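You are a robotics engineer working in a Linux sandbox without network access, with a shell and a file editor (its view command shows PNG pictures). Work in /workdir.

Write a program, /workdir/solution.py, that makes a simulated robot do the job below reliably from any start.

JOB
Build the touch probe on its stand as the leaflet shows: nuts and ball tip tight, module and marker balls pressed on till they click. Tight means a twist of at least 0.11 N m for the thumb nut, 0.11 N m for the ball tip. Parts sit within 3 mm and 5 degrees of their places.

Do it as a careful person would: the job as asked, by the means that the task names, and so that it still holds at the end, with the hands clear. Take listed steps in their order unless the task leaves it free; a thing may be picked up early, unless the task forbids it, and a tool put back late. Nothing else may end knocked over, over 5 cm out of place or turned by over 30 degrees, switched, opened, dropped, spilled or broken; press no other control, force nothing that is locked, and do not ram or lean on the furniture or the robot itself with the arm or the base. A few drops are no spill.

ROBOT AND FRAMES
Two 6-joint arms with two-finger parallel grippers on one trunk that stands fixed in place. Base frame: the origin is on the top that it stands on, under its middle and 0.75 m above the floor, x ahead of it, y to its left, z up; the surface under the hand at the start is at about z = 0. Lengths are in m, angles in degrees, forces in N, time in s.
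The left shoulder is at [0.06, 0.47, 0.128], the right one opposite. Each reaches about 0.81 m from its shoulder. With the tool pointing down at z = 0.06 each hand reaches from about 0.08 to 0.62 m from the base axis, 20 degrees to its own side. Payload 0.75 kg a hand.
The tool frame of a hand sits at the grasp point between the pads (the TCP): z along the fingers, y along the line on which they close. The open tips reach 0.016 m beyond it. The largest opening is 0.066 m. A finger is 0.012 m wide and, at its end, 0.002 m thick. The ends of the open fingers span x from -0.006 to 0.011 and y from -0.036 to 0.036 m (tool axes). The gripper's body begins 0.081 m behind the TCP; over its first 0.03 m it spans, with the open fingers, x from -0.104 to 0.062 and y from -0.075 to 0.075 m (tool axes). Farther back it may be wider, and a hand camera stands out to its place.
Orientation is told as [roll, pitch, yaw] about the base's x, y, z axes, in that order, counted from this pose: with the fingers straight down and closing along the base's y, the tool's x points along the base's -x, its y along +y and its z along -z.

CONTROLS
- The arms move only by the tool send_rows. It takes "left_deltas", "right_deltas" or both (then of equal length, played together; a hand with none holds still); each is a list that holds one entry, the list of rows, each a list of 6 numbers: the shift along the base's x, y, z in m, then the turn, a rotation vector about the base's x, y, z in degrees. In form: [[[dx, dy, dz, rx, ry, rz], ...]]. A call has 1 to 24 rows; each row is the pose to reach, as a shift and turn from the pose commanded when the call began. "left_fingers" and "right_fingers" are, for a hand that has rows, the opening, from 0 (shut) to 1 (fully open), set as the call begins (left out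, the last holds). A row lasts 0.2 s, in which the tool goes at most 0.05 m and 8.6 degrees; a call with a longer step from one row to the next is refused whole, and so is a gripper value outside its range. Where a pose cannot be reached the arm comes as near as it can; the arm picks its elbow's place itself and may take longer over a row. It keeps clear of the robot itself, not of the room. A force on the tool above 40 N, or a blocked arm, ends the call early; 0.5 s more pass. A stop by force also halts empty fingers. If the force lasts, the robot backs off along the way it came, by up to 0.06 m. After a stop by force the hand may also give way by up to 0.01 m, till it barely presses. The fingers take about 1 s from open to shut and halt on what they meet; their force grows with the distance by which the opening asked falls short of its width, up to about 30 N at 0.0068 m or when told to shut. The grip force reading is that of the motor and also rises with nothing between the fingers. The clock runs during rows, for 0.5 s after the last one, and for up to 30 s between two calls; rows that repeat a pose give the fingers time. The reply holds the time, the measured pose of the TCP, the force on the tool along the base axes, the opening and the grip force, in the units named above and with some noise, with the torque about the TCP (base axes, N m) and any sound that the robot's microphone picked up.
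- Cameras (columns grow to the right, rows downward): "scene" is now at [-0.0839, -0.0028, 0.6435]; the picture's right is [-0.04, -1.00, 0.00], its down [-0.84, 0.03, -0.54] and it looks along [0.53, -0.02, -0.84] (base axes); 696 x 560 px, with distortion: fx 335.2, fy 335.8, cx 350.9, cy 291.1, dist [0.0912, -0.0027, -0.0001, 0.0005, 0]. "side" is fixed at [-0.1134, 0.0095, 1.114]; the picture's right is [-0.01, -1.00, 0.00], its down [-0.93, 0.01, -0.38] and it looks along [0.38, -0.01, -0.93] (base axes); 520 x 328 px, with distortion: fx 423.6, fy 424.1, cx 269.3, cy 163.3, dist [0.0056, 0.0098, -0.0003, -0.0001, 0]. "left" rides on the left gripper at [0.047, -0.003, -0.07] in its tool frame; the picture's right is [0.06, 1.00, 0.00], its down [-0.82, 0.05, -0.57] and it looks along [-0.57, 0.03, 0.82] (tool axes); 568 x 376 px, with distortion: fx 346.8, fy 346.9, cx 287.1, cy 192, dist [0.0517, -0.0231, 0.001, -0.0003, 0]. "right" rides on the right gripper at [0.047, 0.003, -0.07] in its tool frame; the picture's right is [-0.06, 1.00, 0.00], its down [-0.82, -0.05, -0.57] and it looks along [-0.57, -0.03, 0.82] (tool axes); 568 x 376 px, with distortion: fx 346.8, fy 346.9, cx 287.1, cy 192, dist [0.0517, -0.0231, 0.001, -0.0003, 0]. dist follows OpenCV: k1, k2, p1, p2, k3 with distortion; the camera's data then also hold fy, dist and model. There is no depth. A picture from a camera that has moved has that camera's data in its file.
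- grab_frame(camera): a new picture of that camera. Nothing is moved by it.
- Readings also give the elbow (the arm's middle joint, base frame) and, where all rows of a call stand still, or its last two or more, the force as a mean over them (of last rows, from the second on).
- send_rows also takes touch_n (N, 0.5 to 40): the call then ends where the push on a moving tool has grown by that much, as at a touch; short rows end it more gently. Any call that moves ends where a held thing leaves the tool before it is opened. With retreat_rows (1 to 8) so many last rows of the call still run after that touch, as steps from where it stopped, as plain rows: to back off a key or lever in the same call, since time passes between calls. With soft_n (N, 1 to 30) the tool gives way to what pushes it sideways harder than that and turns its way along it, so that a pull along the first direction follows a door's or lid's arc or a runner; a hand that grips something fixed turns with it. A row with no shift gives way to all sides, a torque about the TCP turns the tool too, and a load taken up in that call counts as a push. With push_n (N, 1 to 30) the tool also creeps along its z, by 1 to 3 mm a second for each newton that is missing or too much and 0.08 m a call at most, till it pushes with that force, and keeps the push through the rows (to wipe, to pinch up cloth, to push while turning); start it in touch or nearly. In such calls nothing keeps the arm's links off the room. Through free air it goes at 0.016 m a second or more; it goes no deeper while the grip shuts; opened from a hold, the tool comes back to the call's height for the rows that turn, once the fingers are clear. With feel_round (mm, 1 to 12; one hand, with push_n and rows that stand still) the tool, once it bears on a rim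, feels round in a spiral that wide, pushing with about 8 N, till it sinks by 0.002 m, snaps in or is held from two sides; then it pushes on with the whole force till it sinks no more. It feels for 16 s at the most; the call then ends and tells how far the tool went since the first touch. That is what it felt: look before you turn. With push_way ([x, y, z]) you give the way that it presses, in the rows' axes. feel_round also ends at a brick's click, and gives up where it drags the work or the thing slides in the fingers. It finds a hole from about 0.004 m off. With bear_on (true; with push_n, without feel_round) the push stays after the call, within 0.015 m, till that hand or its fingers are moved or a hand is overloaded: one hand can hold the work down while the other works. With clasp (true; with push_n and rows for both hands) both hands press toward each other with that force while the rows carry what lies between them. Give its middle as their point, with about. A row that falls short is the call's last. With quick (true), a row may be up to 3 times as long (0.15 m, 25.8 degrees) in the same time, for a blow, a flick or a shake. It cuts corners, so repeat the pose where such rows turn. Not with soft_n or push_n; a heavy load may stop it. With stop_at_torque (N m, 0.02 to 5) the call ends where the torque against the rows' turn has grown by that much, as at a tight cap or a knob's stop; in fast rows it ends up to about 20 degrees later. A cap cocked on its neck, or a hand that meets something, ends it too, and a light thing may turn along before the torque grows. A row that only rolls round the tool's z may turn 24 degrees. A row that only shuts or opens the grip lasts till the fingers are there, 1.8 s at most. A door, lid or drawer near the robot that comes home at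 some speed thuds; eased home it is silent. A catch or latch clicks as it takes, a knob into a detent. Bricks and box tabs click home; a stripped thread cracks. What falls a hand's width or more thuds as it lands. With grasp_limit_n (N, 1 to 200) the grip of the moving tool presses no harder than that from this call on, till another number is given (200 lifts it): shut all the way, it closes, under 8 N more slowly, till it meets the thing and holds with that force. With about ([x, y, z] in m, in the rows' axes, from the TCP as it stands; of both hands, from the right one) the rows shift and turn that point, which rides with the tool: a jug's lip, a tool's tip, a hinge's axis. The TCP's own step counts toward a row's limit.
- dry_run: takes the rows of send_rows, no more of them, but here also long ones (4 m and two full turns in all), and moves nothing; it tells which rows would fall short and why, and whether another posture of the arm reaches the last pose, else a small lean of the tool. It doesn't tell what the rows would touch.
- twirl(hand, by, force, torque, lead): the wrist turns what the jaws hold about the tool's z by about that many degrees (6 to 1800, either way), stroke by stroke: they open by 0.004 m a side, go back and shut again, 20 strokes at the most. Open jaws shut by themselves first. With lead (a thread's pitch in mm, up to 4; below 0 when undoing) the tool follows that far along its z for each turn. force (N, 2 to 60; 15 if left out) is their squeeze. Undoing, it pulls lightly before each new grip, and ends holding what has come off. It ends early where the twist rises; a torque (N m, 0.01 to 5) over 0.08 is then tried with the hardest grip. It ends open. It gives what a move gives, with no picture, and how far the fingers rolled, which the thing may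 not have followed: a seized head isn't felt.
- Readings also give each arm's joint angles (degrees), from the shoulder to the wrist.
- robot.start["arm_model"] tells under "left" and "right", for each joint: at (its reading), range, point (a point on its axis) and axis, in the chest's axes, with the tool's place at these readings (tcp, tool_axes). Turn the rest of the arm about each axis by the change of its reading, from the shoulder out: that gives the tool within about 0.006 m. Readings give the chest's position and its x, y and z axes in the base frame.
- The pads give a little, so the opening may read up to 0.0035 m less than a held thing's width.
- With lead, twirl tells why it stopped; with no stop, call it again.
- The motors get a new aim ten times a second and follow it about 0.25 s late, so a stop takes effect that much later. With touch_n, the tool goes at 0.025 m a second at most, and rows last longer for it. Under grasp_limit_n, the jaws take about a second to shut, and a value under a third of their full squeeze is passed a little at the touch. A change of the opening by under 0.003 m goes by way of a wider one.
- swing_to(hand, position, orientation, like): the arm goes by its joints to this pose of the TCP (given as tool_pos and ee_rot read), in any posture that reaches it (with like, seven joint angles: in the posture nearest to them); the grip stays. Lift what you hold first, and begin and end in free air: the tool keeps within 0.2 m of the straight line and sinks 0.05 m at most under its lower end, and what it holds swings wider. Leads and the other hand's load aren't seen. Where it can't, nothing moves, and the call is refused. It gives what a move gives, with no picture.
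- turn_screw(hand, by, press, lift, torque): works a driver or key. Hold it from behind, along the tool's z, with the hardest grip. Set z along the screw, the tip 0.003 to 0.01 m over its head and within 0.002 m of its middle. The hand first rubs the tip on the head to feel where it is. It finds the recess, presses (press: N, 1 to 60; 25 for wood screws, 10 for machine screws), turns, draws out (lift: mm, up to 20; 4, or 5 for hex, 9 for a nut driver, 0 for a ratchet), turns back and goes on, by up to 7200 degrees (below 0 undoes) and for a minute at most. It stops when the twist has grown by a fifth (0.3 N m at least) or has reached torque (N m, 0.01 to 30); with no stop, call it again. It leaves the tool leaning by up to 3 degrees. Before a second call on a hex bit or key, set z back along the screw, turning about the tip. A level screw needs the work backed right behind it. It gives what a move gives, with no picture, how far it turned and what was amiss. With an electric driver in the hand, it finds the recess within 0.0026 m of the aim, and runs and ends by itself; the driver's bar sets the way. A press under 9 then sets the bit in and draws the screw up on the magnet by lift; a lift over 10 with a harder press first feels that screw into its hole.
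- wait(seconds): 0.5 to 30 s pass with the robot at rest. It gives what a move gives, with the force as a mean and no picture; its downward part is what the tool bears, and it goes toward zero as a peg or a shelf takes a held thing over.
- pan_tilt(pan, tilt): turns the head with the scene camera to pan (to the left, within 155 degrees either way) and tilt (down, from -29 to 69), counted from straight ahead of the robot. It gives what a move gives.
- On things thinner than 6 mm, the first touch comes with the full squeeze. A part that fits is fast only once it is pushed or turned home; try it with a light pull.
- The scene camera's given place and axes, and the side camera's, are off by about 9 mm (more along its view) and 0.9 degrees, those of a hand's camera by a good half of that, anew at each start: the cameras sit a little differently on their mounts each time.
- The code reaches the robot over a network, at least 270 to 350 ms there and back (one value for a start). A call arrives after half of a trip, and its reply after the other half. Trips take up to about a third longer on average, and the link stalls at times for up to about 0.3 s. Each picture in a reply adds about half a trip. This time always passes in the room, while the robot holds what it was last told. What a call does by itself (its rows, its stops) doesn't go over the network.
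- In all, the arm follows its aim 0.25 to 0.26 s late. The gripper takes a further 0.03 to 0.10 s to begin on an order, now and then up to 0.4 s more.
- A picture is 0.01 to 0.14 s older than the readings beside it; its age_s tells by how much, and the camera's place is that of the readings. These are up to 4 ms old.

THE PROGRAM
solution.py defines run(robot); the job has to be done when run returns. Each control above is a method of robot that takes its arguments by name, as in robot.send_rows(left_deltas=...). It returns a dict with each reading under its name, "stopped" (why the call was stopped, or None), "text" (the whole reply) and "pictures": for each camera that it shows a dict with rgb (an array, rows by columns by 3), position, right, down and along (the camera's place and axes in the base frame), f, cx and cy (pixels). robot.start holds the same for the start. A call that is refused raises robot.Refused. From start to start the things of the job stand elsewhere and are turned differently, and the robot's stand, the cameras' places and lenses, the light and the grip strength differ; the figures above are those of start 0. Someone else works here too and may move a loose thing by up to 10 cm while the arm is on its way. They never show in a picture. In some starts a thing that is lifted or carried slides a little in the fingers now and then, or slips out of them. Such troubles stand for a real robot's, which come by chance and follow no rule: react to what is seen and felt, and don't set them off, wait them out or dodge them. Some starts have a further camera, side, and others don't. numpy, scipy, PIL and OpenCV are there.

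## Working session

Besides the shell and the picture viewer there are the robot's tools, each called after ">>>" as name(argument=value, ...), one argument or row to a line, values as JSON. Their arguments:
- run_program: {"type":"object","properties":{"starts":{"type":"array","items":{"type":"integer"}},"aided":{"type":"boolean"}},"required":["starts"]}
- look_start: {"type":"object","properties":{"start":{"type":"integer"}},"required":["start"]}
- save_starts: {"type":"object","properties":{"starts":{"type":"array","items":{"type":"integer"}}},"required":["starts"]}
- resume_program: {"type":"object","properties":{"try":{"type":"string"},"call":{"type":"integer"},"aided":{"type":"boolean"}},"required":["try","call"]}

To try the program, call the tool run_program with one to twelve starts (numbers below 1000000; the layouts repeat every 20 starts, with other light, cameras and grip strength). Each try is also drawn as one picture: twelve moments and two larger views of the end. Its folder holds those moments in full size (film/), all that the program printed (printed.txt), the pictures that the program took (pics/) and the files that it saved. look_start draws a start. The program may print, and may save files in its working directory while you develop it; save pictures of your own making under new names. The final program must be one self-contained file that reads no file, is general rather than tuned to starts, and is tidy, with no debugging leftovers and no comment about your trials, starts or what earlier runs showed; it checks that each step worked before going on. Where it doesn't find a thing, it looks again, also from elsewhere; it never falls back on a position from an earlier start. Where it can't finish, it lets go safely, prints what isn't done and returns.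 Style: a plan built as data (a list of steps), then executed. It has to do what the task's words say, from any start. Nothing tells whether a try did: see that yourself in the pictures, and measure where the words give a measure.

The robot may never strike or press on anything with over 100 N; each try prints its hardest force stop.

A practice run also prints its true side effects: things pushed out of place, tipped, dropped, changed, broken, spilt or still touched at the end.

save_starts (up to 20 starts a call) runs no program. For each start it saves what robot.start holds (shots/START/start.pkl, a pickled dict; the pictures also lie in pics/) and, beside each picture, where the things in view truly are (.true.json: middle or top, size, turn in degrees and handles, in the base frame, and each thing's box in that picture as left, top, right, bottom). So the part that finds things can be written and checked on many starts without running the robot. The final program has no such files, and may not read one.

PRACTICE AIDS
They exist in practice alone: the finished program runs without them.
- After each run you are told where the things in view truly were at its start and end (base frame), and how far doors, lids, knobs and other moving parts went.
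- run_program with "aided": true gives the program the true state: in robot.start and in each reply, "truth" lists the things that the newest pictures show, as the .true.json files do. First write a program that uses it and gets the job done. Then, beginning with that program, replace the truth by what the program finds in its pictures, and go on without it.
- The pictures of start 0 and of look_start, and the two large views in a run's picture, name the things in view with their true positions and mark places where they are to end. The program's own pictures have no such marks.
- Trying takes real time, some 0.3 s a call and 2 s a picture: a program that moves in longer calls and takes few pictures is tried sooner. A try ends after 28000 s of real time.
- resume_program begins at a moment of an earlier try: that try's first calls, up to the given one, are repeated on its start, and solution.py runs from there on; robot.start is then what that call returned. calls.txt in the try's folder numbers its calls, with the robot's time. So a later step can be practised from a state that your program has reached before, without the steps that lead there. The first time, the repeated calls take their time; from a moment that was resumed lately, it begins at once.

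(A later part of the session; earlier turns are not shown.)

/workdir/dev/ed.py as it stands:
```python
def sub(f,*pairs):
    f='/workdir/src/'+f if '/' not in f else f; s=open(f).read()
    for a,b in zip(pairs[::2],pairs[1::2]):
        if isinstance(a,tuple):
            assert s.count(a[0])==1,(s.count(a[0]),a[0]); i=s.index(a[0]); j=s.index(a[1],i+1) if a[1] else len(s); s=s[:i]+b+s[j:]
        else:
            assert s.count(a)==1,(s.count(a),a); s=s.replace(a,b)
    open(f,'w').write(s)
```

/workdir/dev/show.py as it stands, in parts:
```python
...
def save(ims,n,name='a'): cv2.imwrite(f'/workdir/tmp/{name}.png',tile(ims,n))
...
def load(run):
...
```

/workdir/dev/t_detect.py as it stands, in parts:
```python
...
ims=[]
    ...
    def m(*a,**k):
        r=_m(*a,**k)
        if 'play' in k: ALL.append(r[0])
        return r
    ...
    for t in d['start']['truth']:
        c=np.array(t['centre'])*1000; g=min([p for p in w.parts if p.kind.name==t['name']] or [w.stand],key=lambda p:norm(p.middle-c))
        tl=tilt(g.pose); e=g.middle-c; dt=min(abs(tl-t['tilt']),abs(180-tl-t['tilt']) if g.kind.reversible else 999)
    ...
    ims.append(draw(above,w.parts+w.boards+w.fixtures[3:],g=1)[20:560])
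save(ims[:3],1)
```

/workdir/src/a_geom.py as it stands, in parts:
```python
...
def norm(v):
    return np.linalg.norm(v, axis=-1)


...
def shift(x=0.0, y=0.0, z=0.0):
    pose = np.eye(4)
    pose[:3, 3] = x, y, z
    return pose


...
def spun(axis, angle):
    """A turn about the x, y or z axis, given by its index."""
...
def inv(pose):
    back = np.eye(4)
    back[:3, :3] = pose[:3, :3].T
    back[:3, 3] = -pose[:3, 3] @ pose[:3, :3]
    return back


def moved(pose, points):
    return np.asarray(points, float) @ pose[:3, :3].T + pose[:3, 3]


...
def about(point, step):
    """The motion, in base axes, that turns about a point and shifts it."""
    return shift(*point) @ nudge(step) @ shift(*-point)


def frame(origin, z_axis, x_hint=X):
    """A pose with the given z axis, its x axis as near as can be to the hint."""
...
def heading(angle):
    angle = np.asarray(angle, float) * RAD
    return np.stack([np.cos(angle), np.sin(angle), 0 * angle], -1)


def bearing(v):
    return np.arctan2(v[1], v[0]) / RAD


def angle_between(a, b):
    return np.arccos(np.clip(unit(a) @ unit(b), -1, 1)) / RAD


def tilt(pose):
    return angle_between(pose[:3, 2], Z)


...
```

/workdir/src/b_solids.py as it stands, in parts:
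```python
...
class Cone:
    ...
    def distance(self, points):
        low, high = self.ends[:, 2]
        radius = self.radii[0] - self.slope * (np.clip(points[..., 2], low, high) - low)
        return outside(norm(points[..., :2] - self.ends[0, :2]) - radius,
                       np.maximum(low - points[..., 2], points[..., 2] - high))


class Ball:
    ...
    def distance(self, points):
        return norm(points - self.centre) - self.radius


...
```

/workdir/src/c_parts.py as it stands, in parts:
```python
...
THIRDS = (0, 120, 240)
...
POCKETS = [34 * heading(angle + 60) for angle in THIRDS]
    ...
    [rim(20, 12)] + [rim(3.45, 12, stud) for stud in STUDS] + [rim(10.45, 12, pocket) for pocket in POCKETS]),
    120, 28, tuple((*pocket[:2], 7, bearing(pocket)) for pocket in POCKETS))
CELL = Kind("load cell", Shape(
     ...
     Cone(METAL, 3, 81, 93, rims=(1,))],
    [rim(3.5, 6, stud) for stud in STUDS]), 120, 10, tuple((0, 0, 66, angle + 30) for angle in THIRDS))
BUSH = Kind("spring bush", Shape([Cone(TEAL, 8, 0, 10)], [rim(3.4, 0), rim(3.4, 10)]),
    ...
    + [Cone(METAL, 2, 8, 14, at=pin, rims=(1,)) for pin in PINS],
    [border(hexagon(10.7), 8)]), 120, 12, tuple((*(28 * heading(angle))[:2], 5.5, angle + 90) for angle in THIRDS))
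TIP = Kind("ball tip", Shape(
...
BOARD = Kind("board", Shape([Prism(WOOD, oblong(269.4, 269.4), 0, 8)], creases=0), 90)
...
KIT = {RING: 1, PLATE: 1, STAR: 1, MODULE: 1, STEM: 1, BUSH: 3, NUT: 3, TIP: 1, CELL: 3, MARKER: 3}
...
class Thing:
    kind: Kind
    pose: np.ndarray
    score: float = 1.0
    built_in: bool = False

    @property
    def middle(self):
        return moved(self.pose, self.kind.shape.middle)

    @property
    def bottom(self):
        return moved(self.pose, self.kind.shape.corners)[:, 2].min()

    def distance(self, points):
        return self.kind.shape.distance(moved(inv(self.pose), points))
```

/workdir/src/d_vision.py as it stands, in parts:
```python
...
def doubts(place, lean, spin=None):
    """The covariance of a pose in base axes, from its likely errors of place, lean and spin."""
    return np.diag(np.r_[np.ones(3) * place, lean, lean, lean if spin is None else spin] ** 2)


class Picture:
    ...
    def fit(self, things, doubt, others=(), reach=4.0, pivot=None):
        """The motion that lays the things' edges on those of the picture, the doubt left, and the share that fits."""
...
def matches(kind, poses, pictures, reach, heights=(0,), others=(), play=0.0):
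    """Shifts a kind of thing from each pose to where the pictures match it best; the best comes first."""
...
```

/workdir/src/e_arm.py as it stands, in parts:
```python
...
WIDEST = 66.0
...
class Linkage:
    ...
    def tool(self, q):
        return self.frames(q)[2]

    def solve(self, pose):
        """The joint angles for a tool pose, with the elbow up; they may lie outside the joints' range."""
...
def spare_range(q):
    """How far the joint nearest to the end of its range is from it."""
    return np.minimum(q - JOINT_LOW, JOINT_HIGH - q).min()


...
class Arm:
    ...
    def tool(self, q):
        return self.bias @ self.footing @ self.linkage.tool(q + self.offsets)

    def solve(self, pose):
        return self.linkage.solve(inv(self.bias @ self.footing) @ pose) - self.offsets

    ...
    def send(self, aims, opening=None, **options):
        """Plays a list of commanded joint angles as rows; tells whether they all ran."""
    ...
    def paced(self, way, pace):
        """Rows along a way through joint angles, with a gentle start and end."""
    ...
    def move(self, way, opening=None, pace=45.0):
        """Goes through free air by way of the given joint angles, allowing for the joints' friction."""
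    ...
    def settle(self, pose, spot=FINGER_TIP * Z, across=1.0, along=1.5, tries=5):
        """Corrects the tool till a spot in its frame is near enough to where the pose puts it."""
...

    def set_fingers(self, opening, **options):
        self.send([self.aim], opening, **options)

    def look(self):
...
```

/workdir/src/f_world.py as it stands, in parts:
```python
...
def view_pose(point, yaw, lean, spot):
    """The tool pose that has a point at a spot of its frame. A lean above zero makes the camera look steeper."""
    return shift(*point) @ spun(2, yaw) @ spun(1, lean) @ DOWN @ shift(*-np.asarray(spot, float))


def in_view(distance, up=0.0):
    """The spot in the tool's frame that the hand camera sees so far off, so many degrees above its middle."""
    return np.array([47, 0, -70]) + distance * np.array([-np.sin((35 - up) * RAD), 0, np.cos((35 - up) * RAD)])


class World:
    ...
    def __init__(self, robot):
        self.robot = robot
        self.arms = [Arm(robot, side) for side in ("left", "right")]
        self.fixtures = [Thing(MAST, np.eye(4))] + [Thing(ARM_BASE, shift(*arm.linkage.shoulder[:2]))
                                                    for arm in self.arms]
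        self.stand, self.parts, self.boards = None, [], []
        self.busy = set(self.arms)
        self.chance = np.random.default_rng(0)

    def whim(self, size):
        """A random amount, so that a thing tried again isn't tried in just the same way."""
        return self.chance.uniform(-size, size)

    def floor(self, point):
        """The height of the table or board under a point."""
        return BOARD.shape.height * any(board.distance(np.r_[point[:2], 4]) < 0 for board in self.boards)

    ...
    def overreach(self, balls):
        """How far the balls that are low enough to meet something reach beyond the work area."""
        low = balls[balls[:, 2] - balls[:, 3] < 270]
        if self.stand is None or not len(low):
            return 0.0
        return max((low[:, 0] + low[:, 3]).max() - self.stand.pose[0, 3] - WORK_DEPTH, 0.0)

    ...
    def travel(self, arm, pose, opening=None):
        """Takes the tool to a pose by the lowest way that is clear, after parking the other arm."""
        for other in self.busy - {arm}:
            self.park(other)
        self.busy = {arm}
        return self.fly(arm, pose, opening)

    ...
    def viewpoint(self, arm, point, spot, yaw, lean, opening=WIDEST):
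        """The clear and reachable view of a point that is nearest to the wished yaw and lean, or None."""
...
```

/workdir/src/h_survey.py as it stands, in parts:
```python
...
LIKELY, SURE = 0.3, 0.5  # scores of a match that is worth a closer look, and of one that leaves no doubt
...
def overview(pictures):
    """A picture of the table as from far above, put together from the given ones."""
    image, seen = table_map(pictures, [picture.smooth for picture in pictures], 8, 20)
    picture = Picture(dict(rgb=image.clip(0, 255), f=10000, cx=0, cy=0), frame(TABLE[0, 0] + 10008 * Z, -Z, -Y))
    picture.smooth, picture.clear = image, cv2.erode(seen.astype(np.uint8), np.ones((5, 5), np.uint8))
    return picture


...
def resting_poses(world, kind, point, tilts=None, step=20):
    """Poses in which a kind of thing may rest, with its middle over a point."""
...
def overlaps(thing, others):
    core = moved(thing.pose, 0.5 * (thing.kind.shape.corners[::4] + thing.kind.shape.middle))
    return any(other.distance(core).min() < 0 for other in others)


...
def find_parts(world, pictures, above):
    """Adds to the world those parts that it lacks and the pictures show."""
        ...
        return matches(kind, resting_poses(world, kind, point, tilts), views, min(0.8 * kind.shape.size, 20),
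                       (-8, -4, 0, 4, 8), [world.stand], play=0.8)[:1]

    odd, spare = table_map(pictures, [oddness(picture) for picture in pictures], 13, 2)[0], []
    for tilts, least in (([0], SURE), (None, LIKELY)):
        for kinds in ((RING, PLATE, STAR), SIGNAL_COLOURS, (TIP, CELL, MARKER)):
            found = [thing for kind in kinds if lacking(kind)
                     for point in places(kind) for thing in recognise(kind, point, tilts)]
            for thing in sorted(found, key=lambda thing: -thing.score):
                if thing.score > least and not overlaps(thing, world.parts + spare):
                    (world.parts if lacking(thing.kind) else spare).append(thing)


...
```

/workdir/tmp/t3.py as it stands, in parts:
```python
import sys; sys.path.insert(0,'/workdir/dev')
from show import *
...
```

>>> run_program(
  starts=[22,24,25,27,30,32,35,36],
  aided=true,
)

```text
start 22: the program ran to its end; ended at 202 s after 105 calls; force stops 0; side effects: none; picture: runs/010_start22/film.png
truly, at the start (base frame, m): sensor ring middle [0.368, 0.239, 0.014], turned 7.0 degrees; load cell middle [0.397, -0.49, 0.015], turned 102.0 degrees; load cell middle [0.535, -0.008, 0.007], turned -61.0 degrees; load cell middle [0.488, -0.323, 0.015], turned -8.0 degrees; tool plate middle [0.466, 0.091, 0.046], turned 78.0 degrees; spring bush middle [0.43, -0.234, 0.008], turned -3.0 degrees; spring bush middle [0.468, -0.029, 0.005], turned -154.0 degrees; spring bush middle [0.523, -0.256, 0.005], turned -17.0 degrees; probe stem middle [0.228, -0.289, 0.028], turned 175.0 degrees; marker star middle [0.199, 0.257, 0.011], turned -43.0 degrees; amplifier module middle [0.324, 0.333, 0.02], turned -63.0 degrees; thumb nut middle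 [0.256, -0.334, 0.016], turned -26.0 degrees; thumb nut middle [0.318, -0.21, 0.008], turned -162.0 degrees; thumb nut middle [0.346, -0.306, 0.016], turned -60.0 degrees; ball tip middle [0.386, -0.399, 0.032], turned 12.0 degrees; marker ball middle [0.294, -0.41, 0.02], turned -179.0 degrees
truly, at the end (base frame, m): sensor ring middle [0.368, 0.239, 0.014], turned 7.0 degrees; load cell middle [0.397, -0.49, 0.015], turned 102.0 degrees; load cell middle [0.535, -0.008, 0.007], turned -61.0 degrees; load cell middle [0.488, -0.323, 0.015], turned -8.0 degrees; tool plate middle [0.466, 0.091, 0.046], turned 78.0 degrees; spring bush middle [0.43, -0.234, 0.008], turned -3.0 degrees; spring bush middle [0.468, -0.029, 0.005], turned -154.0 degrees; spring bush middle [0.523, -0.256, 0.005], turned -17.0 degrees; probe stem middle [0.228, -0.289, 0.028], turned 175.0 degrees; marker star middle [0.199, 0.257, 0.011], turned -43.0 degrees; amplifier module middle [0.324, 0.333, 0.02], turned -63.0 degrees; thumb nut middle [0.256, -0.334, 0.016], turned -26.0 degrees; thumb nut middle [0.318, -0.21, 0.008], turned -162.0 degrees; thumb nut middle [0.346, -0.306, 0.016], turned -60.0 degrees; ball tip middle [0.386, -0.399, 0.032], turned 12.0 degrees; marker ball middle [0.294, -0.41, 0.02], turned -179.0 degrees
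True [324.9 -47.    0.    0.    0.1]   0.1]), array([1.06, 1.52, 0.85, 0.63, 1.19, 0.3 ]), np.float64(1.9))
real 259 calls 192

start 24: the program ran to its end; ended at 207 s after 105 calls; force stops 0; side effects: none; picture: runs/010_start24/film.png
truly, at the start (base frame, m): sensor ring middle [0.417, 0.459, 0.011], turned -163.0 degrees; load cell middle [0.48, -0.024, 0.007], turned 141.0 degrees; load cell middle [0.414, -0.405, 0.015], turned -45.0 degrees; load cell middle [0.573, -0.345, 0.007], turned 84.0 degrees; tool plate middle [0.392, 0.182, 0.054], turned 78.0 degrees; spring bush middle [0.335, -0.391, 0.013], turned -151.0 degrees; spring bush middle [0.456, -0.433, 0.013], turned -18.0 degrees; spring bush middle [0.555, -0.406, 0.005], turned 20.0 degrees; probe stem middle [0.374, -0.569, 0.028], turned 98.0 degrees; marker star middle [0.242, 0.156, 0.016], turned 69.0 degrees; amplifier module middle [0.414, 0.088, 0.012], turned 9.0 degrees; thumb nut middle [0.466, -0.154, 0.008], turned -138.0 degrees; thumb nut middle [0.451, -0.529, 0.01], turned 0.0 degrees; thumb nut middle [0.244, -0.23, 0.008], turned -172.0 degrees; ball tip middle [0.385, -0.289, 0.032], turned 91.0 degrees; marker ball middle [0.515, -0.094, 0.012], turned 107.0 degrees
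truly, at the end (base frame, m): sensor ring middle [0.417, 0.459, 0.011], turned -163.0 degrees; load cell middle [0.48, -0.024, 0.007], turned 141.0 degrees; load cell middle [0.414, -0.405, 0.015], turned -45.0 degrees; load cell middle [0.573, -0.345, 0.007], turned 84.0 degrees; tool plate middle [0.392, 0.182, 0.054], turned 78.0 degrees; spring bush middle [0.335, -0.391, 0.013], turned -151.0 degrees; spring bush middle [0.456, -0.433, 0.013], turned -18.0 degrees; spring bush middle [0.555, -0.406, 0.005], turned 20.0 degrees; probe stem middle [0.374, -0.569, 0.028], turned 98.0 degrees; marker star middle [0.242, 0.156, 0.016], turned 69.0 degrees; amplifier module middle [0.414, 0.088, 0.012], turned 9.0 degrees; thumb nut middle [0.466, -0.154, 0.008], turned -138.0 degrees; thumb nut middle [0.451, -0.529, 0.01], turned 0.0 degrees; thumb nut middle [0.244, -0.23, 0.008], turned -172.0 degrees; ball tip middle [0.385, -0.289, 0.032], turned 91.0 degrees; marker ball middle [0.515, -0.094, 0.012], turned 107.0 degrees
True [331.4 -51.7   0.    0.   -0.4]  -0.4]), array([1.08, 2.36, 1.29, 1.32, 0.87, 0.44]), np.float64(3.6))
real 244 calls 184

start 25: the program ran to its end; ended at 204 s after 105 calls; force stops 0; side effects: none; picture: runs/010_start25/film.png
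truly, at the start (base frame, m): sensor ring middle [0.317, 0.445, 0.014], turned 158.0 degrees; load cell middle [0.175, -0.041, 0.007], turned -60.0 degrees; load cell middle [0.396, -0.092, 0.007], turned -158.0 degrees; load cell middle [0.188, -0.427, 0.007], turned -71.0 degrees; tool plate middle [0.398, 0.218, 0.052], turned -113.0 degrees; spring bush middle [0.172, -0.18, 0.005], turned -109.0 degrees; spring bush middle [0.181, -0.23, 0.005], turned 164.0 degrees; spring bush middle [0.177, -0.316, 0.005], turned 169.0 degrees; probe stem middle [0.354, -0.069, 0.028], turned -23.0 degrees; marker star middle [0.203, 0.224, 0.015], turned -33.0 degrees; amplifier module middle [0.236, 0.346, 0.02], turned 80.0 degrees; thumb nut middle [0.497, -0.263, 0.008], turned 111.0 degrees; thumb nut middle [0.297, -0.217, 0.016], turned -175.0 degrees; thumb nut middle [0.395, -0.256, 0.016], turned 103.0 degrees; ball tip middle [0.42, -0.107, 0.01], turned -180.0 degrees; marker ball middle [0.213, -0.374, 0.02], turned -94.0 degrees
truly, at the end (base frame, m): sensor ring middle [0.317, 0.445, 0.014], turned 158.0 degrees; load cell middle [0.175, -0.041, 0.007], turned -60.0 degrees; load cell middle [0.396, -0.092, 0.007], turned -158.0 degrees; load cell middle [0.188, -0.427, 0.007], turned -71.0 degrees; tool plate middle [0.398, 0.218, 0.052], turned -113.0 degrees; spring bush middle [0.172, -0.18, 0.005], turned -109.0 degrees; spring bush middle [0.181, -0.23, 0.005], turned 164.0 degrees; spring bush middle [0.177, -0.316, 0.005], turned 169.0 degrees; probe stem middle [0.354, -0.069, 0.028], turned -23.0 degrees; marker star middle [0.203, 0.224, 0.015], turned -33.0 degrees; amplifier module middle [0.236, 0.346, 0.02], turned 80.0 degrees; thumb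 nut middle [0.497, -0.263, 0.008], turned 111.0 degrees; thumb nut middle [0.297, -0.217, 0.016], turned -175.0 degrees; thumb nut middle [0.395, -0.256, 0.016], turned 103.0 degrees; ball tip middle [0.42, -0.107, 0.01], turned -180.0 degrees; marker ball middle [0.213, -0.374, 0.02], turned -94.0 degrees
True [284.9  48.    0.    0.   -0. ]  -0. ]), array([0.75, 2.4 , 0.78, 0.59, 0.61, 0.35]), np.float64(1.7))
real 268 calls 198

start 27: the program ran to its end; ended at 210 s after 105 calls; force stops 0; side effects: none; picture: runs/010_start27/film.png
truly, at the start (base frame, m): sensor ring middle [0.283, 0.186, 0.014], turned 35.0 degrees; load cell middle [0.222, -0.445, 0.007], turned 7.0 degrees; load cell middle [0.435, -0.173, 0.007], turned -102.0 degrees; load cell middle [0.255, -0.364, 0.015], turned -85.0 degrees; tool plate middle [0.416, 0.412, 0.054], turned 11.0 degrees; spring bush middle [0.494, -0.261, 0.013], turned 134.0 degrees; spring bush middle [0.441, -0.393, 0.013], turned 12.0 degrees; spring bush middle [0.33, -0.26, 0.013], turned 86.0 degrees; probe stem middle [0.345, -0.507, 0.036], turned 95.0 degrees; marker star middle [0.241, 0.412, 0.015], turned -85.0 degrees; amplifier module middle [0.379, 0.28, 0.02], turned 130.0 degrees; thumb nut middle [0.204, -0.358, 0.008], turned 70.0 degrees; thumb nut middle [0.449, -0.443, 0.016], turned -43.0 degrees; thumb nut middle [0.525, -0.313, 0.01], turned -90.0 degrees; ball tip middle [0.348, -0.591, 0.024], turned -2.0 degrees; marker ball middle [0.199, -0.017, 0.012], turned 153.0 degrees
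truly, at the end (base frame, m): sensor ring middle [0.283, 0.186, 0.014], turned 35.0 degrees; load cell middle [0.222, -0.445, 0.007], turned 7.0 degrees; load cell middle [0.435, -0.173, 0.007], turned -102.0 degrees; load cell middle [0.255, -0.364, 0.015], turned -85.0 degrees; tool plate middle [0.416, 0.412, 0.054], turned 11.0 degrees; spring bush middle [0.494, -0.261, 0.013], turned 134.0 degrees; spring bush middle [0.441, -0.393, 0.013], turned 12.0 degrees; spring bush middle [0.33, -0.26, 0.013], turned 86.0 degrees; probe stem middle [0.345, -0.507, 0.036], turned 95.0 degrees; marker star middle [0.241, 0.412, 0.015], turned -85.0 degrees; amplifier module middle [0.379, 0.28, 0.02], turned 130.0 degrees; thumb nut middle [0.204, -0.358, 0.008], turned 70.0 degrees; thumb nut middle [0.449, -0.443, 0.016], turned -43.0 degrees; thumb nut middle [0.525, -0.313, 0.01], turned -90.0 degrees; ball tip middle [0.348, -0.591, 0.024], turned -2.0 degrees; marker ball middle [0.199, -0.017, 0.012], turned 153.0 degrees
True [329.5 -52.4   0.    0.    0.2]   0.2]), array([0.97, 2.4 , 1.62, 0.93, 1.06, 0.55]), np.float64(2.1))
real 252 calls 196

start 30: the program ran to its end; ended at 205 s after 105 calls; force stops 0; side effects: none; picture: runs/010_start30/film.png
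truly, at the start (base frame, m): sensor ring middle [0.436, 0.272, 0.014], turned -76.0 degrees; load cell middle [0.492, -0.584, 0.007], turned 23.0 degrees; load cell middle [0.436, -0.087, 0.007], turned -173.0 degrees; load cell middle [0.381, -0.511, 0.015], turned -64.0 degrees; tool plate middle [0.445, 0.13, 0.054], turned -107.0 degrees; spring bush middle [0.406, -0.232, 0.005], turned 143.0 degrees; spring bush middle [0.527, -0.018, 0.005], turned 165.0 degrees; spring bush middle [0.491, -0.323, 0.013], turned -94.0 degrees; probe stem middle [0.291, -0.449, 0.036], turned 143.0 degrees; marker star middle [0.258, 0.19, 0.015], turned 9.0 degrees; amplifier module middle [0.241, 0.281, 0.014], turned 48.0 degrees; thumb nut middle [0.485, -0.506, 0.016], turned -22.0 degrees; thumb nut middle [0.465, -0.031, 0.008], turned 70.0 degrees; thumb nut middle [0.258, -0.27, 0.016], turned -63.0 degrees; ball tip middle [0.274, -0.5, 0.032], turned 146.0 degrees; marker ball middle [0.202, -0.287, 0.012], turned -113.0 degrees
truly, at the end (base frame, m): sensor ring middle [0.436, 0.272, 0.014], turned -76.0 degrees; load cell middle [0.492, -0.584, 0.007], turned 23.0 degrees; load cell middle [0.436, -0.087, 0.007], turned -173.0 degrees; load cell middle [0.381, -0.511, 0.015], turned -64.0 degrees; tool plate middle [0.445, 0.13, 0.054], turned -107.0 degrees; spring bush middle [0.406, -0.232, 0.005], turned 143.0 degrees; spring bush middle [0.527, -0.018, 0.005], turned 165.0 degrees; spring bush middle [0.491, -0.323, 0.013], turned -94.0 degrees; probe stem middle [0.291, -0.449, 0.036], turned 143.0 degrees; marker star middle [0.258, 0.19, 0.015], turned 9.0 degrees; amplifier module middle [0.241, 0.281, 0.014], turned 48.0 degrees; thumb nut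 middle [0.485, -0.506, 0.016], turned -22.0 degrees; thumb nut middle [0.465, -0.031, 0.008], turned 70.0 degrees; thumb nut middle [0.258, -0.27, 0.016], turned -63.0 degrees; ball tip middle [0.274, -0.5, 0.032], turned 146.0 degrees; marker ball middle [0.202, -0.287, 0.012], turned -113.0 degrees
True [333.  -47.6   0.    0.    0.5]   0.5]), array([0.93, 0.7 , 0.75, 0.69, 0.7 , 0.39]), np.float64(1.9))
real 258 calls 192

start 32: the program ran to its end; ended at 211 s after 105 calls; force stops 0; side effects: none; picture: runs/010_start32/film.png
truly, at the start (base frame, m): sensor ring middle [0.272, 0.42, 0.014], turned 167.0 degrees; load cell middle [0.497, -0.349, 0.015], turned 61.0 degrees; load cell middle [0.258, -0.529, 0.007], turned -68.0 degrees; load cell middle [0.275, -0.443, 0.015], turned 60.0 degrees; tool plate middle [0.434, 0.233, 0.054], turned -104.0 degrees; spring bush middle [0.494, -0.235, 0.005], turned -147.0 degrees; spring bush middle [0.351, -0.193, 0.005], turned -136.0 degrees; spring bush middle [0.448, -0.152, 0.005], turned -28.0 degrees; probe stem middle [0.199, -0.369, 0.01], turned -89.0 degrees; marker star middle [0.248, 0.189, 0.015], turned -163.0 degrees; amplifier module middle [0.41, 0.113, 0.012], turned -63.0 degrees; thumb nut middle [0.217, 0.023, 0.008], turned -91.0 degrees; thumb nut middle [0.465, -0.451, 0.016], turned -180.0 degrees; thumb nut middle [0.235, -0.125, 0.008], turned 111.0 degrees; ball tip middle [0.431, -0.199, 0.024], turned -119.0 degrees; marker ball middle [0.361, -0.489, 0.02], turned 95.0 degrees
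truly, at the end (base frame, m): sensor ring middle [0.272, 0.42, 0.014], turned 167.0 degrees; load cell middle [0.497, -0.349, 0.015], turned 61.0 degrees; load cell middle [0.258, -0.529, 0.007], turned -68.0 degrees; load cell middle [0.275, -0.443, 0.015], turned 60.0 degrees; tool plate middle [0.434, 0.233, 0.054], turned -104.0 degrees; spring bush middle [0.494, -0.235, 0.005], turned -147.0 degrees; spring bush middle [0.351, -0.193, 0.005], turned -136.0 degrees; spring bush middle [0.448, -0.152, 0.005], turned -28.0 degrees; probe stem middle [0.199, -0.369, 0.01], turned -89.0 degrees; marker star middle [0.248, 0.189, 0.015], turned -163.0 degrees; amplifier module middle [0.41, 0.113, 0.012], turned -63.0 degrees; thumb nut middle [0.217, 0.023, 0.008], turned -91.0 degrees; thumb nut middle [0.465, -0.451, 0.016], turned -180.0 degrees; thumb nut middle [0.235, -0.125, 0.008], turned 111.0 degrees; ball tip middle [0.431, -0.199, 0.024], turned -119.0 degrees; marker ball middle [0.361, -0.489, 0.02], turned 95.0 degrees
True [333.7 -54.6   0.    0.   -0.9]  -0.9]), array([0.6 , 0.94, 0.71, 0.56, 0.59, 0.33]), np.float64(1.1))
real 247 calls 187

start 35: the program ran to its end; ended at 205 s after 105 calls; force stops 0; side effects: none; picture: runs/010_start35/film.png
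truly, at the start (base frame, m): sensor ring middle [0.324, 0.416, 0.014], turned 1.0 degrees; load cell middle [0.326, -0.231, 0.01], turned -2.0 degrees; load cell middle [0.456, -0.103, 0.007], turned 45.0 degrees; load cell middle [0.273, -0.334, 0.015], turned 34.0 degrees; tool plate middle [0.48, -0.008, 0.046], turned -157.0 degrees; spring bush middle [0.39, -0.526, 0.008], turned -4.0 degrees; spring bush middle [0.524, -0.31, 0.005], turned -141.0 degrees; spring bush middle [0.396, -0.235, 0.005], turned -68.0 degrees; probe stem middle [0.25, -0.447, 0.036], turned -165.0 degrees; marker star middle [0.362, 0.226, 0.015], turned 26.0 degrees; amplifier module middle [0.209, 0.34, 0.01], turned 114.0 degrees; thumb nut middle [0.568, -0.345, 0.008], turned -178.0 degrees; thumb nut middle [0.295, -0.172, 0.008], turned 139.0 degrees; thumb nut middle [0.204, -0.32, 0.008], turned 147.0 degrees; ball tip middle [0.451, -0.496, 0.032], turned -108.0 degrees; marker ball middle [0.443, -0.321, 0.02], turned 112.0 degrees
truly, at the end (base frame, m): sensor ring middle [0.324, 0.416, 0.014], turned 1.0 degrees; load cell middle [0.326, -0.231, 0.01], turned -2.0 degrees; load cell middle [0.456, -0.103, 0.007], turned 45.0 degrees; load cell middle [0.273, -0.334, 0.015], turned 34.0 degrees; tool plate middle [0.48, -0.008, 0.046], turned -157.0 degrees; spring bush middle [0.39, -0.526, 0.008], turned -4.0 degrees; spring bush middle [0.524, -0.31, 0.005], turned -141.0 degrees; spring bush middle [0.396, -0.235, 0.005], turned -68.0 degrees; probe stem middle [0.25, -0.447, 0.036], turned -165.0 degrees; marker star middle [0.362, 0.226, 0.015], turned 26.0 degrees; amplifier module middle [0.209, 0.34, 0.01], turned 114.0 degrees; thumb nut middle [0.568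, -0.345, 0.008], turned -178.0 degrees; thumb nut middle [0.295, -0.172, 0.008], turned 139.0 degrees; thumb nut middle [0.204, -0.32, 0.008], turned 147.0 degrees; ball tip middle [0.451, -0.496, 0.032], turned -108.0 degrees; marker ball middle [0.443, -0.321, 0.02], turned 112.0 degrees
True [331.1 -46.5   0.    0.    0.6]   0.6]), array([0.85, 1.35, 0.6 , 0.65, 0.62, 0.36]), np.float64(2.8))
real 245 calls 182

start 36: the program ran to its end; ended at 202 s after 105 calls; force stops 0; side effects: none; picture: runs/010_start36/film.png
truly, at the start (base frame, m): sensor ring middle [0.443, 0.481, 0.014], turned -85.0 degrees; load cell middle [0.51, -0.079, 0.007], turned -161.0 degrees; load cell middle [0.48, -0.308, 0.015], turned -74.0 degrees; load cell middle [0.425, -0.134, 0.01], turned -100.0 degrees; tool plate middle [0.228, 0.471, 0.054], turned -50.0 degrees; spring bush middle [0.475, -0.252, 0.013], turned -24.0 degrees; spring bush middle [0.214, 0.058, 0.005], turned 30.0 degrees; spring bush middle [0.506, -0.168, 0.013], turned -7.0 degrees; probe stem middle [0.441, -0.455, 0.028], turned -100.0 degrees; marker star middle [0.401, 0.239, 0.015], turned -110.0 degrees; amplifier module middle [0.308, 0.181, 0.012], turned 10.0 degrees; thumb nut middle [0.58, -0.241, 0.008], turned -158.0 degrees; thumb nut middle [0.453, 0.047, 0.008], turned 27.0 degrees; thumb nut middle [0.326, -0.166, 0.016], turned -72.0 degrees; ball tip middle [0.202, -0.099, 0.024], turned -161.0 degrees; marker ball middle [0.499, -0.03, 0.012], turned 75.0 degrees
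truly, at the end (base frame, m): sensor ring middle [0.443, 0.481, 0.014], turned -85.0 degrees; load cell middle [0.51, -0.079, 0.007], turned -161.0 degrees; load cell middle [0.48, -0.308, 0.015], turned -74.0 degrees; load cell middle [0.425, -0.134, 0.01], turned -100.0 degrees; tool plate middle [0.228, 0.471, 0.054], turned -50.0 degrees; spring bush middle [0.475, -0.252, 0.013], turned -24.0 degrees; spring bush middle [0.214, 0.058, 0.005], turned 30.0 degrees; spring bush middle [0.506, -0.168, 0.013], turned -7.0 degrees; probe stem middle [0.441, -0.455, 0.028], turned -100.0 degrees; marker star middle [0.401, 0.239, 0.015], turned -110.0 degrees; amplifier module middle [0.308, 0.181, 0.012], turned 10.0 degrees; thumb nut middle [0.58, -0.241, 0.008], turned -158.0 degrees; thumb nut middle [0.453, 0.047, 0.008], turned 27.0 degrees; thumb nut middle [0.326, -0.166, 0.016], turned -72.0 degrees; ball tip middle [0.202, -0.099, 0.024], turned -161.0 degrees; marker ball middle [0.499, -0.03, 0.012], turned 75.0 degrees
True [335.7  51.5   0.    0.    0.4]   0.4]), array([0.52, 0.93, 0.73, 0.36, 0.4 , 0.35]), np.float64(2.1))
real 243 calls 182
```

```bash
cd /workdir; cat tmp/det.txt; grep -h sight_fingers runs/010_*/notes.txt
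```

```text
009_start0 times 1 7 67 n 18 [('d', 0.69, 90), ('d', 0.51, 84), ('B', 0.27, 0), ('A', 0.72, -6)]
   off load cell [157. -50.   7.] [ 0.25 -2.26 -8.  ] 180 0 0.53
   low {'ring': 0.84, 'plat': 0.56, 'star': 0.59, 'modu': 0.58, 'stem': 0.85, 'bush': 0.81, 'nut': 0.77, 'tip': 0.46, 'cell': 0.53, 'ball': 0.36}
   false [('A', 0.72, [316, 308]), ('tip', 0.5, [303, -154]), ('tip', 0.42, [157, -53]), ('tip', 0.42, [157, -53])]
009_start1 times 1 6 37 n 18 [('d', 0.81, 0), ('d', 0.5, 6), ('B', 0.23, 0), ('A', 0.72, 6)]
   off sensor ring [452. 464.  12.] [-7.43  2.74 -2.  ] 0 7 0.71
   low {'ring': 0.71, 'plat': 0.54, 'star': 0.57, 'modu': 0.65, 'stem': 0.7, 'bush': 0.83, 'nut': 0.73, 'tip': 0.55, 'cell': 0.5, 'ball': 0.48}
   false [('A', 0.72, [341, 298]), ('tip', 0.47, [510, -171]), ('tip', 0.47, [430, -409]), ('ball', 0.37, [216, 259])]
009_start2 times 1 10 100 n 18 [('d', 0.79, 0), ('d', 0.72, 10), ('B', 0.26, 0), ('A', 0.69, 10)]
   off load cell [535.  -8.   7.] [-6.    3.11  0.  ] 0 0 0.65
   off load cell [ 488. -323.   15.] [ -94.76 -165.      4.  ] 0 0 0.61
   off tool plate [466.  91.  46.] [-4.86  3.69  0.5 ] 0 0 0.55
   off spring bush [ 430. -234.    8.] [-5.  2.  1.] 0 90 0.59
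   off spring bush [468. -29.   5.] [-6.  3.  0.] 0 0 0.8
   off amplifier module [324. 333.  20.] [-5.49  2.49 -0.55] 0 0 0.61
   off ball tip [ 386. -399.   32.] [-159.52    3.81  -21.88] 95 0 0.38
   low {'ring': 0.73, 'plat': 0.55, 'star': 0.52, 'modu': 0.61, 'stem': 0.88, 'bush': 0.59, 'nut': 0.62, 'tip': 0.38, 'cell': 0.5, 'ball': 0.38}
   false [('cell', 0.49, [482, -321]), ('cell', 0.49, [484, -320]), ('tip', 0.46, [529, -4]), ('tip', 0.38, [383, -398])]
19 sight_fingers [-0.84 -0.06 -0.23 -0.05  0.01 -0.15]
36 sight_fingers [-1.07  0.25  0.37  0.07  0.11 -0.02]
19 sight_fingers [-1.1   0.4  -1.76 -0.09 -0.04 -0.03]
36 sight_fingers [-0.77  0.41  0.22  0.14 -0.03 -0.02]
19 sight_fingers [-1.32 -0.03 -0.21  0.01  0.01 -0.21]
36 sight_fingers [-0.79  0.07  0.1   0.18  0.01 -0.26]
19 sight_fingers [-1.41  0.06 -1.    0.14  0.03 -0.44]
36 sight_fingers [-0.68  0.07  0.57 -0.04  0.03  0.37]
19 sight_fingers [-0.05 -0.27 -1.65  0.03  0.04 -0.23]
36 sight_fingers [-0.52  0.16 -0.22  0.12  0.01 -0.13]
19 sight_fingers [ 0.21  0.28 -0.57  0.06  0.04 -0.33]
36 sight_fingers [-0.75 -0.02  0.57  0.13  0.03 -0.07]
19 sight_fingers [-0.77 -0.6  -0.79 -0.11 -0.02 -0.02]
36 sight_fingers [-0.56  0.32 -0.35 -0.08  0.01  0.39]
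19 sight_fingers [ 0.01 -0.52 -0.4   0.02  0.02 -0.33]
36 sight_fingers [-0.52  0.46  0.24  0.01  0.02  0.25]
```

```bash
cd /workdir
python - <<'E'
import sys; sys.path.insert(0,'dev')
from ed import sub
sub('h_survey.py',"    return any(other.distance(core).min() < 0 for other in others)","    return any(other.distance(core + (other.middle - thing.middle).clip(-12, 12) * Z).min() < 0 for other in others)")
sub('dev/t_detect.py',"[:24]","[:34]","    E=[]\n","    E=np.median([min([p.middle-np.array(t['centre'])*1000 for p in w.parts],key=norm) for t in d['start']['truth']],0)*[1,1,0]\n",
"c=np.array(t['centre'])*1000; g=","c=np.array(t['centre'])*1000+E; g=","if 'play' in k: ALL","if 'play' in k and r[0].kind in KIT: ALL",
"save(ims[:3],1)","    cv2.imwrite(f'/workdir/tmp/det_{run}.png',ims[-1])")
E
(python dev/t_detect.py 010_start22 010_start24 010_start25 010_start27 > tmp/det1.txt 2>&1 &); (python dev/t_detect.py 010_start30 010_start32 010_start35 010_start36 > tmp/det2.txt 2>&1 &) ; cat runs/010_start22/calls.txt | sed -n '1,8p' | cut -c1-200
```

```text
1 3.5 s send_rows
2 5.9 s send_rows
3 6.2 s grab_frame
4 10.5 s send_rows
5 10.8 s grab_frame
6 13.5 s send_rows
7 13.8 s grab_frame
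8 17.9 s send_rows
```

View /workdir/start0/pics/000_scene.png

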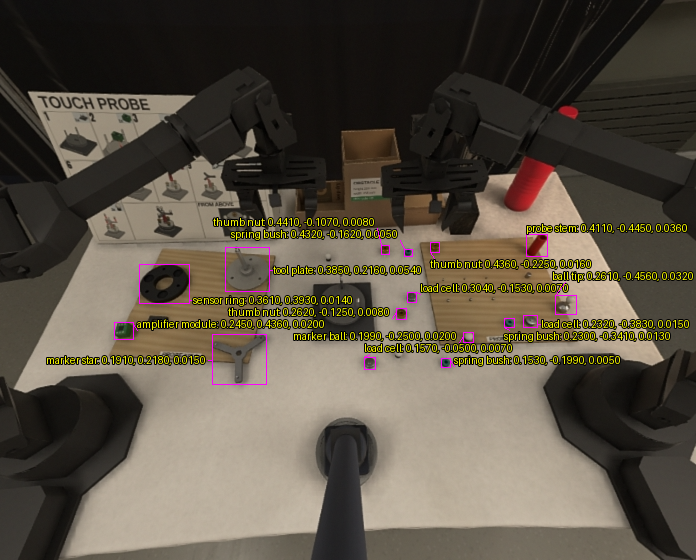

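```bash
cd /workdir && python - <<'E'
import sys; sys.path.insert(0,'dev')
from ed import sub
sub('e_arm.py',"    def set_fingers(self",'''    def glide(self, offsets, pace=12.0, opening=None, **options):
        """Shifts the commanded pose by way of some offsets, in straight lines."""
        way = [self.solve(shift(*offset) @ self.tool(self.aim))
               for a, b in zip([np.zeros(3), *offsets], offsets) for offset in np.linspace(a, b, 2 + int(norm(b - a) / 8))]
        return self.send(self.paced(way, pace), opening, **options)

    def set_fingers(self''')
sub('f_world.py',"        self.busy = set(self.arms)\n","        self.phantoms = []  # things that weren't there on a closer look\n        self.busy = set(self.arms)\n",
"    def whim(self",'''    @property
    def assembly(self):
        return [part for part in self.parts if part.built_in]

    def whim(self''')
sub('h_survey.py',"""            for thing in sorted(found, key=lambda thing: -thing.score):
""","""            for thing, phantom in itertools.product(found, world.phantoms):
                if thing.kind is phantom.kind and norm(thing.middle - phantom.middle) < 20:
                    thing.score *= 0.8
            for thing in sorted(found, key=lambda thing: -thing.score):
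""")
E
cat > src/i_inspect.py <<'E'
from h_survey import *

# ---------------------------------------------------------------- looking closely


def leaning_poses(world, kind, point):
    """Poses in which a kind of thing may lean on a board's edge, with its middle over a point."""
    poses = []
    for board, side in itertools.product(world.boards, (X, Y, -X, -Y)):
        outward = board.pose[:3, :3] @ side
        beyond = (point - board.middle) @ outward - BOARD.shape.corners[:, 0].max()
        if abs(beyond) < kind.shape.radius + 4 and board.distance(point) < kind.shape.radius + 6:
            poses += [about(point + 6 * Z, np.r_[0, 0, 3 - world.floor(point) * 0.7, lean * np.cross(Z, outward)]) @ pose
                      for lean in ((8,) if kind.shape.radius > 30 else (14, 26, 38))
                      for pose in resting_poses(world, kind, point, [0])]
    return poses


def track(thing, picture, doubt, others, reach):
    """Fits a thing's pose to one more picture; returns the doubt left and the share of its edges that fits."""
    others = [other for other in others if other is not thing]
    thing.pose = matches(thing.kind, [thing.pose], [picture], reach, others=others)[0].pose
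    doubt = doubt + doubts(1.5, 0.1)
    motion, doubt, share = picture.fit([thing], doubt, others, reach=4 + thing.kind.shape.size / 15)
    thing.pose = motion @ thing.pose
    thing.score = picture.scores(thing, np.zeros((1, 3)), others)[0]
    return doubt, share


def judge(world, part, pictures):
    """The likeliest pose of a part in some close pictures."""
    kind, point = part.kind, part.middle * [1, 1, 0]
    others = [other for other in world.parts if other is not part and norm(other.middle - part.middle) < 150]
    leaning = leaning_poses(world, kind, point)
    families = [(resting_poses(world, kind, point, [lean], 12), 8 if lean else 3 if leaning else 0.4, 1 if lean else 1.15)
                for lean in kind.rests] + [(leaning, 8, 1.05)] * bool(leaning)
    verdicts = []
    for poses, lean_doubt, favour in families:
        for guess in matches(kind, poses, pictures, 9, (-8, -4, 0, 4, 8), others, play=0.6)[:3]:
            doubt, scores = doubts(1.5, lean_doubt, 8), []
            for picture in 2 * pictures:
                doubt, share = track(guess, picture, doubt, others, 2.5)
                scores.append(guess.score)
            guess.score = np.mean(scores[len(pictures):])
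            verdicts.append((favour * guess.score, guess))
    return max(verdicts, key=lambda verdict: verdict[0])[1]


def inspect(world, arm, part, yaw):
    """Looks closely at a loose part from two sides and notes its pose; forgets it if it isn't there."""
    pictures = []
    for turned in (70, 0, -70, 140):
        spot = in_view(135 + 2 * part.kind.shape.size, 3)
        pose = world.viewpoint(arm, part.middle, spot, yaw + turned + world.whim(10), 0)
        if pose is not None and len(pictures) < 2 and all(
                angle_between(moved(pose, arm.mount[:3, 3]) - part.middle, picture.eye - part.middle) > 20
                for picture in pictures):
            world.travel(arm, pose, WIDEST)
            pictures.append(arm.look())
    verdict = judge(world, part, pictures) if pictures else part
    if verdict.score < LIKELY:
        world.parts.remove(part)
        world.phantoms.append(part)
        return False
    part.pose, part.score = verdict.pose, verdict.score
    return True


def look_around(world, arm, point):
    """Looks for missing parts round a point."""
    pictures = []
    for turned in (100, 35, -35, -100):
        yaw = bearing(point - arm.linkage.shoulder) + turned + world.whim(15)
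        pose = world.viewpoint(arm, point * [1, 1, 0], in_view(320, 3), yaw, 10)
        if pose is not None:
            world.travel(arm, pose, WIDEST)
            pictures.append(arm.look())
    if pictures:
        find_parts(world, pictures, overview(pictures))
E
cat > src/j_grasp.py <<'E'
from i_inspect import *

# ---------------------------------------------------------------- picking up

PAD = np.array([2.5, 0, 12])  # the spot between the fingertips that takes hold
HOVER = 40.0
Grasp = namedtuple("Grasp", "cost arm grip opening goal")


def awkwardness(world, arm, pose, opening, part):
    """How ill a tool pose suits the arm and the things round it; about 10 or more means that it won't do."""
    q = arm.solve(pose)
    spare = min(spare_range(q), spare_range(arm.solve(shift(z=40) @ pose)))
    if spare < 0:
        return np.inf
    balls = arm.balls(q, opening)
    gaps = world.gaps(balls, [part])
    return (3 * np.exp(-spare / 8) + np.sum(4 * np.exp(-gaps.clip(-8) / 1.5) + 0.4 * np.exp(-gaps.clip(0) / 8))
            + world.overreach(balls) / 8 + norm(pose[:3, 3] - arm.linkage.shoulder) / 300 + abs(q[5]) / 400)


def symmetries(kind):
    """The turns after which a kind of part looks the same."""
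    spins = [spun(2, angle) for angle in range(0, 360, kind.period or 15)]
    flip = about(kind.shape.middle, np.r_[0, 0, 0, 180 * Y])
    return spins + [flip @ spin for spin in spins] * kind.reversible


def plan_grasp(world, part, goals, grips, arms):
    """The best way to take a part to one of the goals. Goals and grips are pairs of a cost and a pose."""
    kind, best = part.kind, Grasp(np.inf, *[None] * 4)
    if not kind.period:
        part.pose = frame(part.pose[:3, 3], part.pose[:3, 2], Z if 3 < tilt(part.pose) < 177 else X)
    for arm, (grip_cost, grip) in itertools.product(arms, sorted(grips, key=lambda grip: grip[0])):
        if grip_cost > best.cost:
            continue
        opening, take_cost, turned = min(
            ((kind.width + room, cost + awkwardness(world, arm, part.pose @ turned @ inv(grip), kind.width + room, part),
              turned) for turned in symmetries(kind) for room, cost in ((14, 0), (7, 1.5))), key=lambda take: take[1])
        if grip_cost + take_cost > best.cost:
            continue
        for (goal_cost, goal), placed in itertools.product(goals, symmetries(kind)):
            cost = grip_cost + take_cost + goal_cost
            if cost < best.cost:
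                cost += awkwardness(world, arm, goal @ placed @ inv(grip), kind.width + 6, part)
            if cost < best.cost:
                best = Grasp(cost, arm, grip @ inv(turned), opening, goal @ placed @ inv(turned))
    return best


def grips(kind, leans, pad=PAD):
    """Poses of a part in the tool's frame, with their costs."""
    return [(abs(lean) / 12, inv(view_pose(hold[:3], hold[3] + side, lean, pad)))
            for hold in kind.holds for side in (-90, 90)[:1 + (kind.period == 120)] for lean in leans]


def holding(arm):
    return arm.load is not None and -5 < arm.opening - arm.load.kind.width < 3.5


def pick_up(world, part, grasp):
    """Takes a part and lifts it; tells whether the hand has it."""
    arm = grasp.arm
    hover = part.pose @ inv(grasp.grip) @ shift(z=-HOVER)
    world.travel(arm, hover @ shift(z=-12), max(grasp.opening, 44))
    arm.move([arm.solve(hover)], pace=15)
    seen = Thing(part.kind, part.pose)
    _, share = track(seen, arm.look(), doubts(1, 0.5, 1), [other for other in world.parts if other is not part], 5)
    if share < 0.45 or seen.score < LIKELY - 0.1:
        return False
    part.pose = seen.pose
    pose = part.pose @ inv(grasp.grip)
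    arm.move([arm.solve(pose @ shift(z=-back)) for back in (30, 20)], grasp.opening, pace=8)
    arm.settle(pose @ shift(z=-20), across=1.5, along=4, tries=3)
    if arm.move([arm.solve(pose @ shift(z=-back)) for back in (10, 0)], pace=8):
        arm.settle(pose, across=1.2, along=1.0, tries=4)
        arm.send([arm.aim] * 3, 0)
        arm.load, arm.grip = part, inv(arm.pose) @ part.pose
        arm.grip[1, 3] = grasp.grip[1, 3]
    if holding(arm):
        arm.glide([45 * Z])
    if holding(arm):
        return True
    let_go(arm, grasp.opening)
    return False


def let_go(arm, opening):
    """Opens the hand and draws it back."""
    arm.load = None
    arm.send([arm.aim] * 3, opening)
    arm.move([arm.solve(arm.pose @ shift(z=-back)) for back in (10, 20, 30, HOVER)], pace=15)
E
sub() { python - "$@" <<'E'
E
}
python - <<'E'
import sys; sys.path.insert(0,'/workdir/dev')
from ed import sub
sub('c_parts.py',"tuple((*pocket[:2], 7, bearing(pocket)) for pocket in POCKETS))","((-34, 0, 8, 0),))",
"tuple((0, 0, 66, angle + 30) for angle in THIRDS))","((0, 0, 66, 90),))",
"tuple((*(28 * heading(angle))[:2], 5.5, angle + 90) for angle in THIRDS))","((28, 0, 5.5, 90),))")
E
sleep 120; cat tmp/det1.txt tmp/det2.txt
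```

```text
(no output)
```

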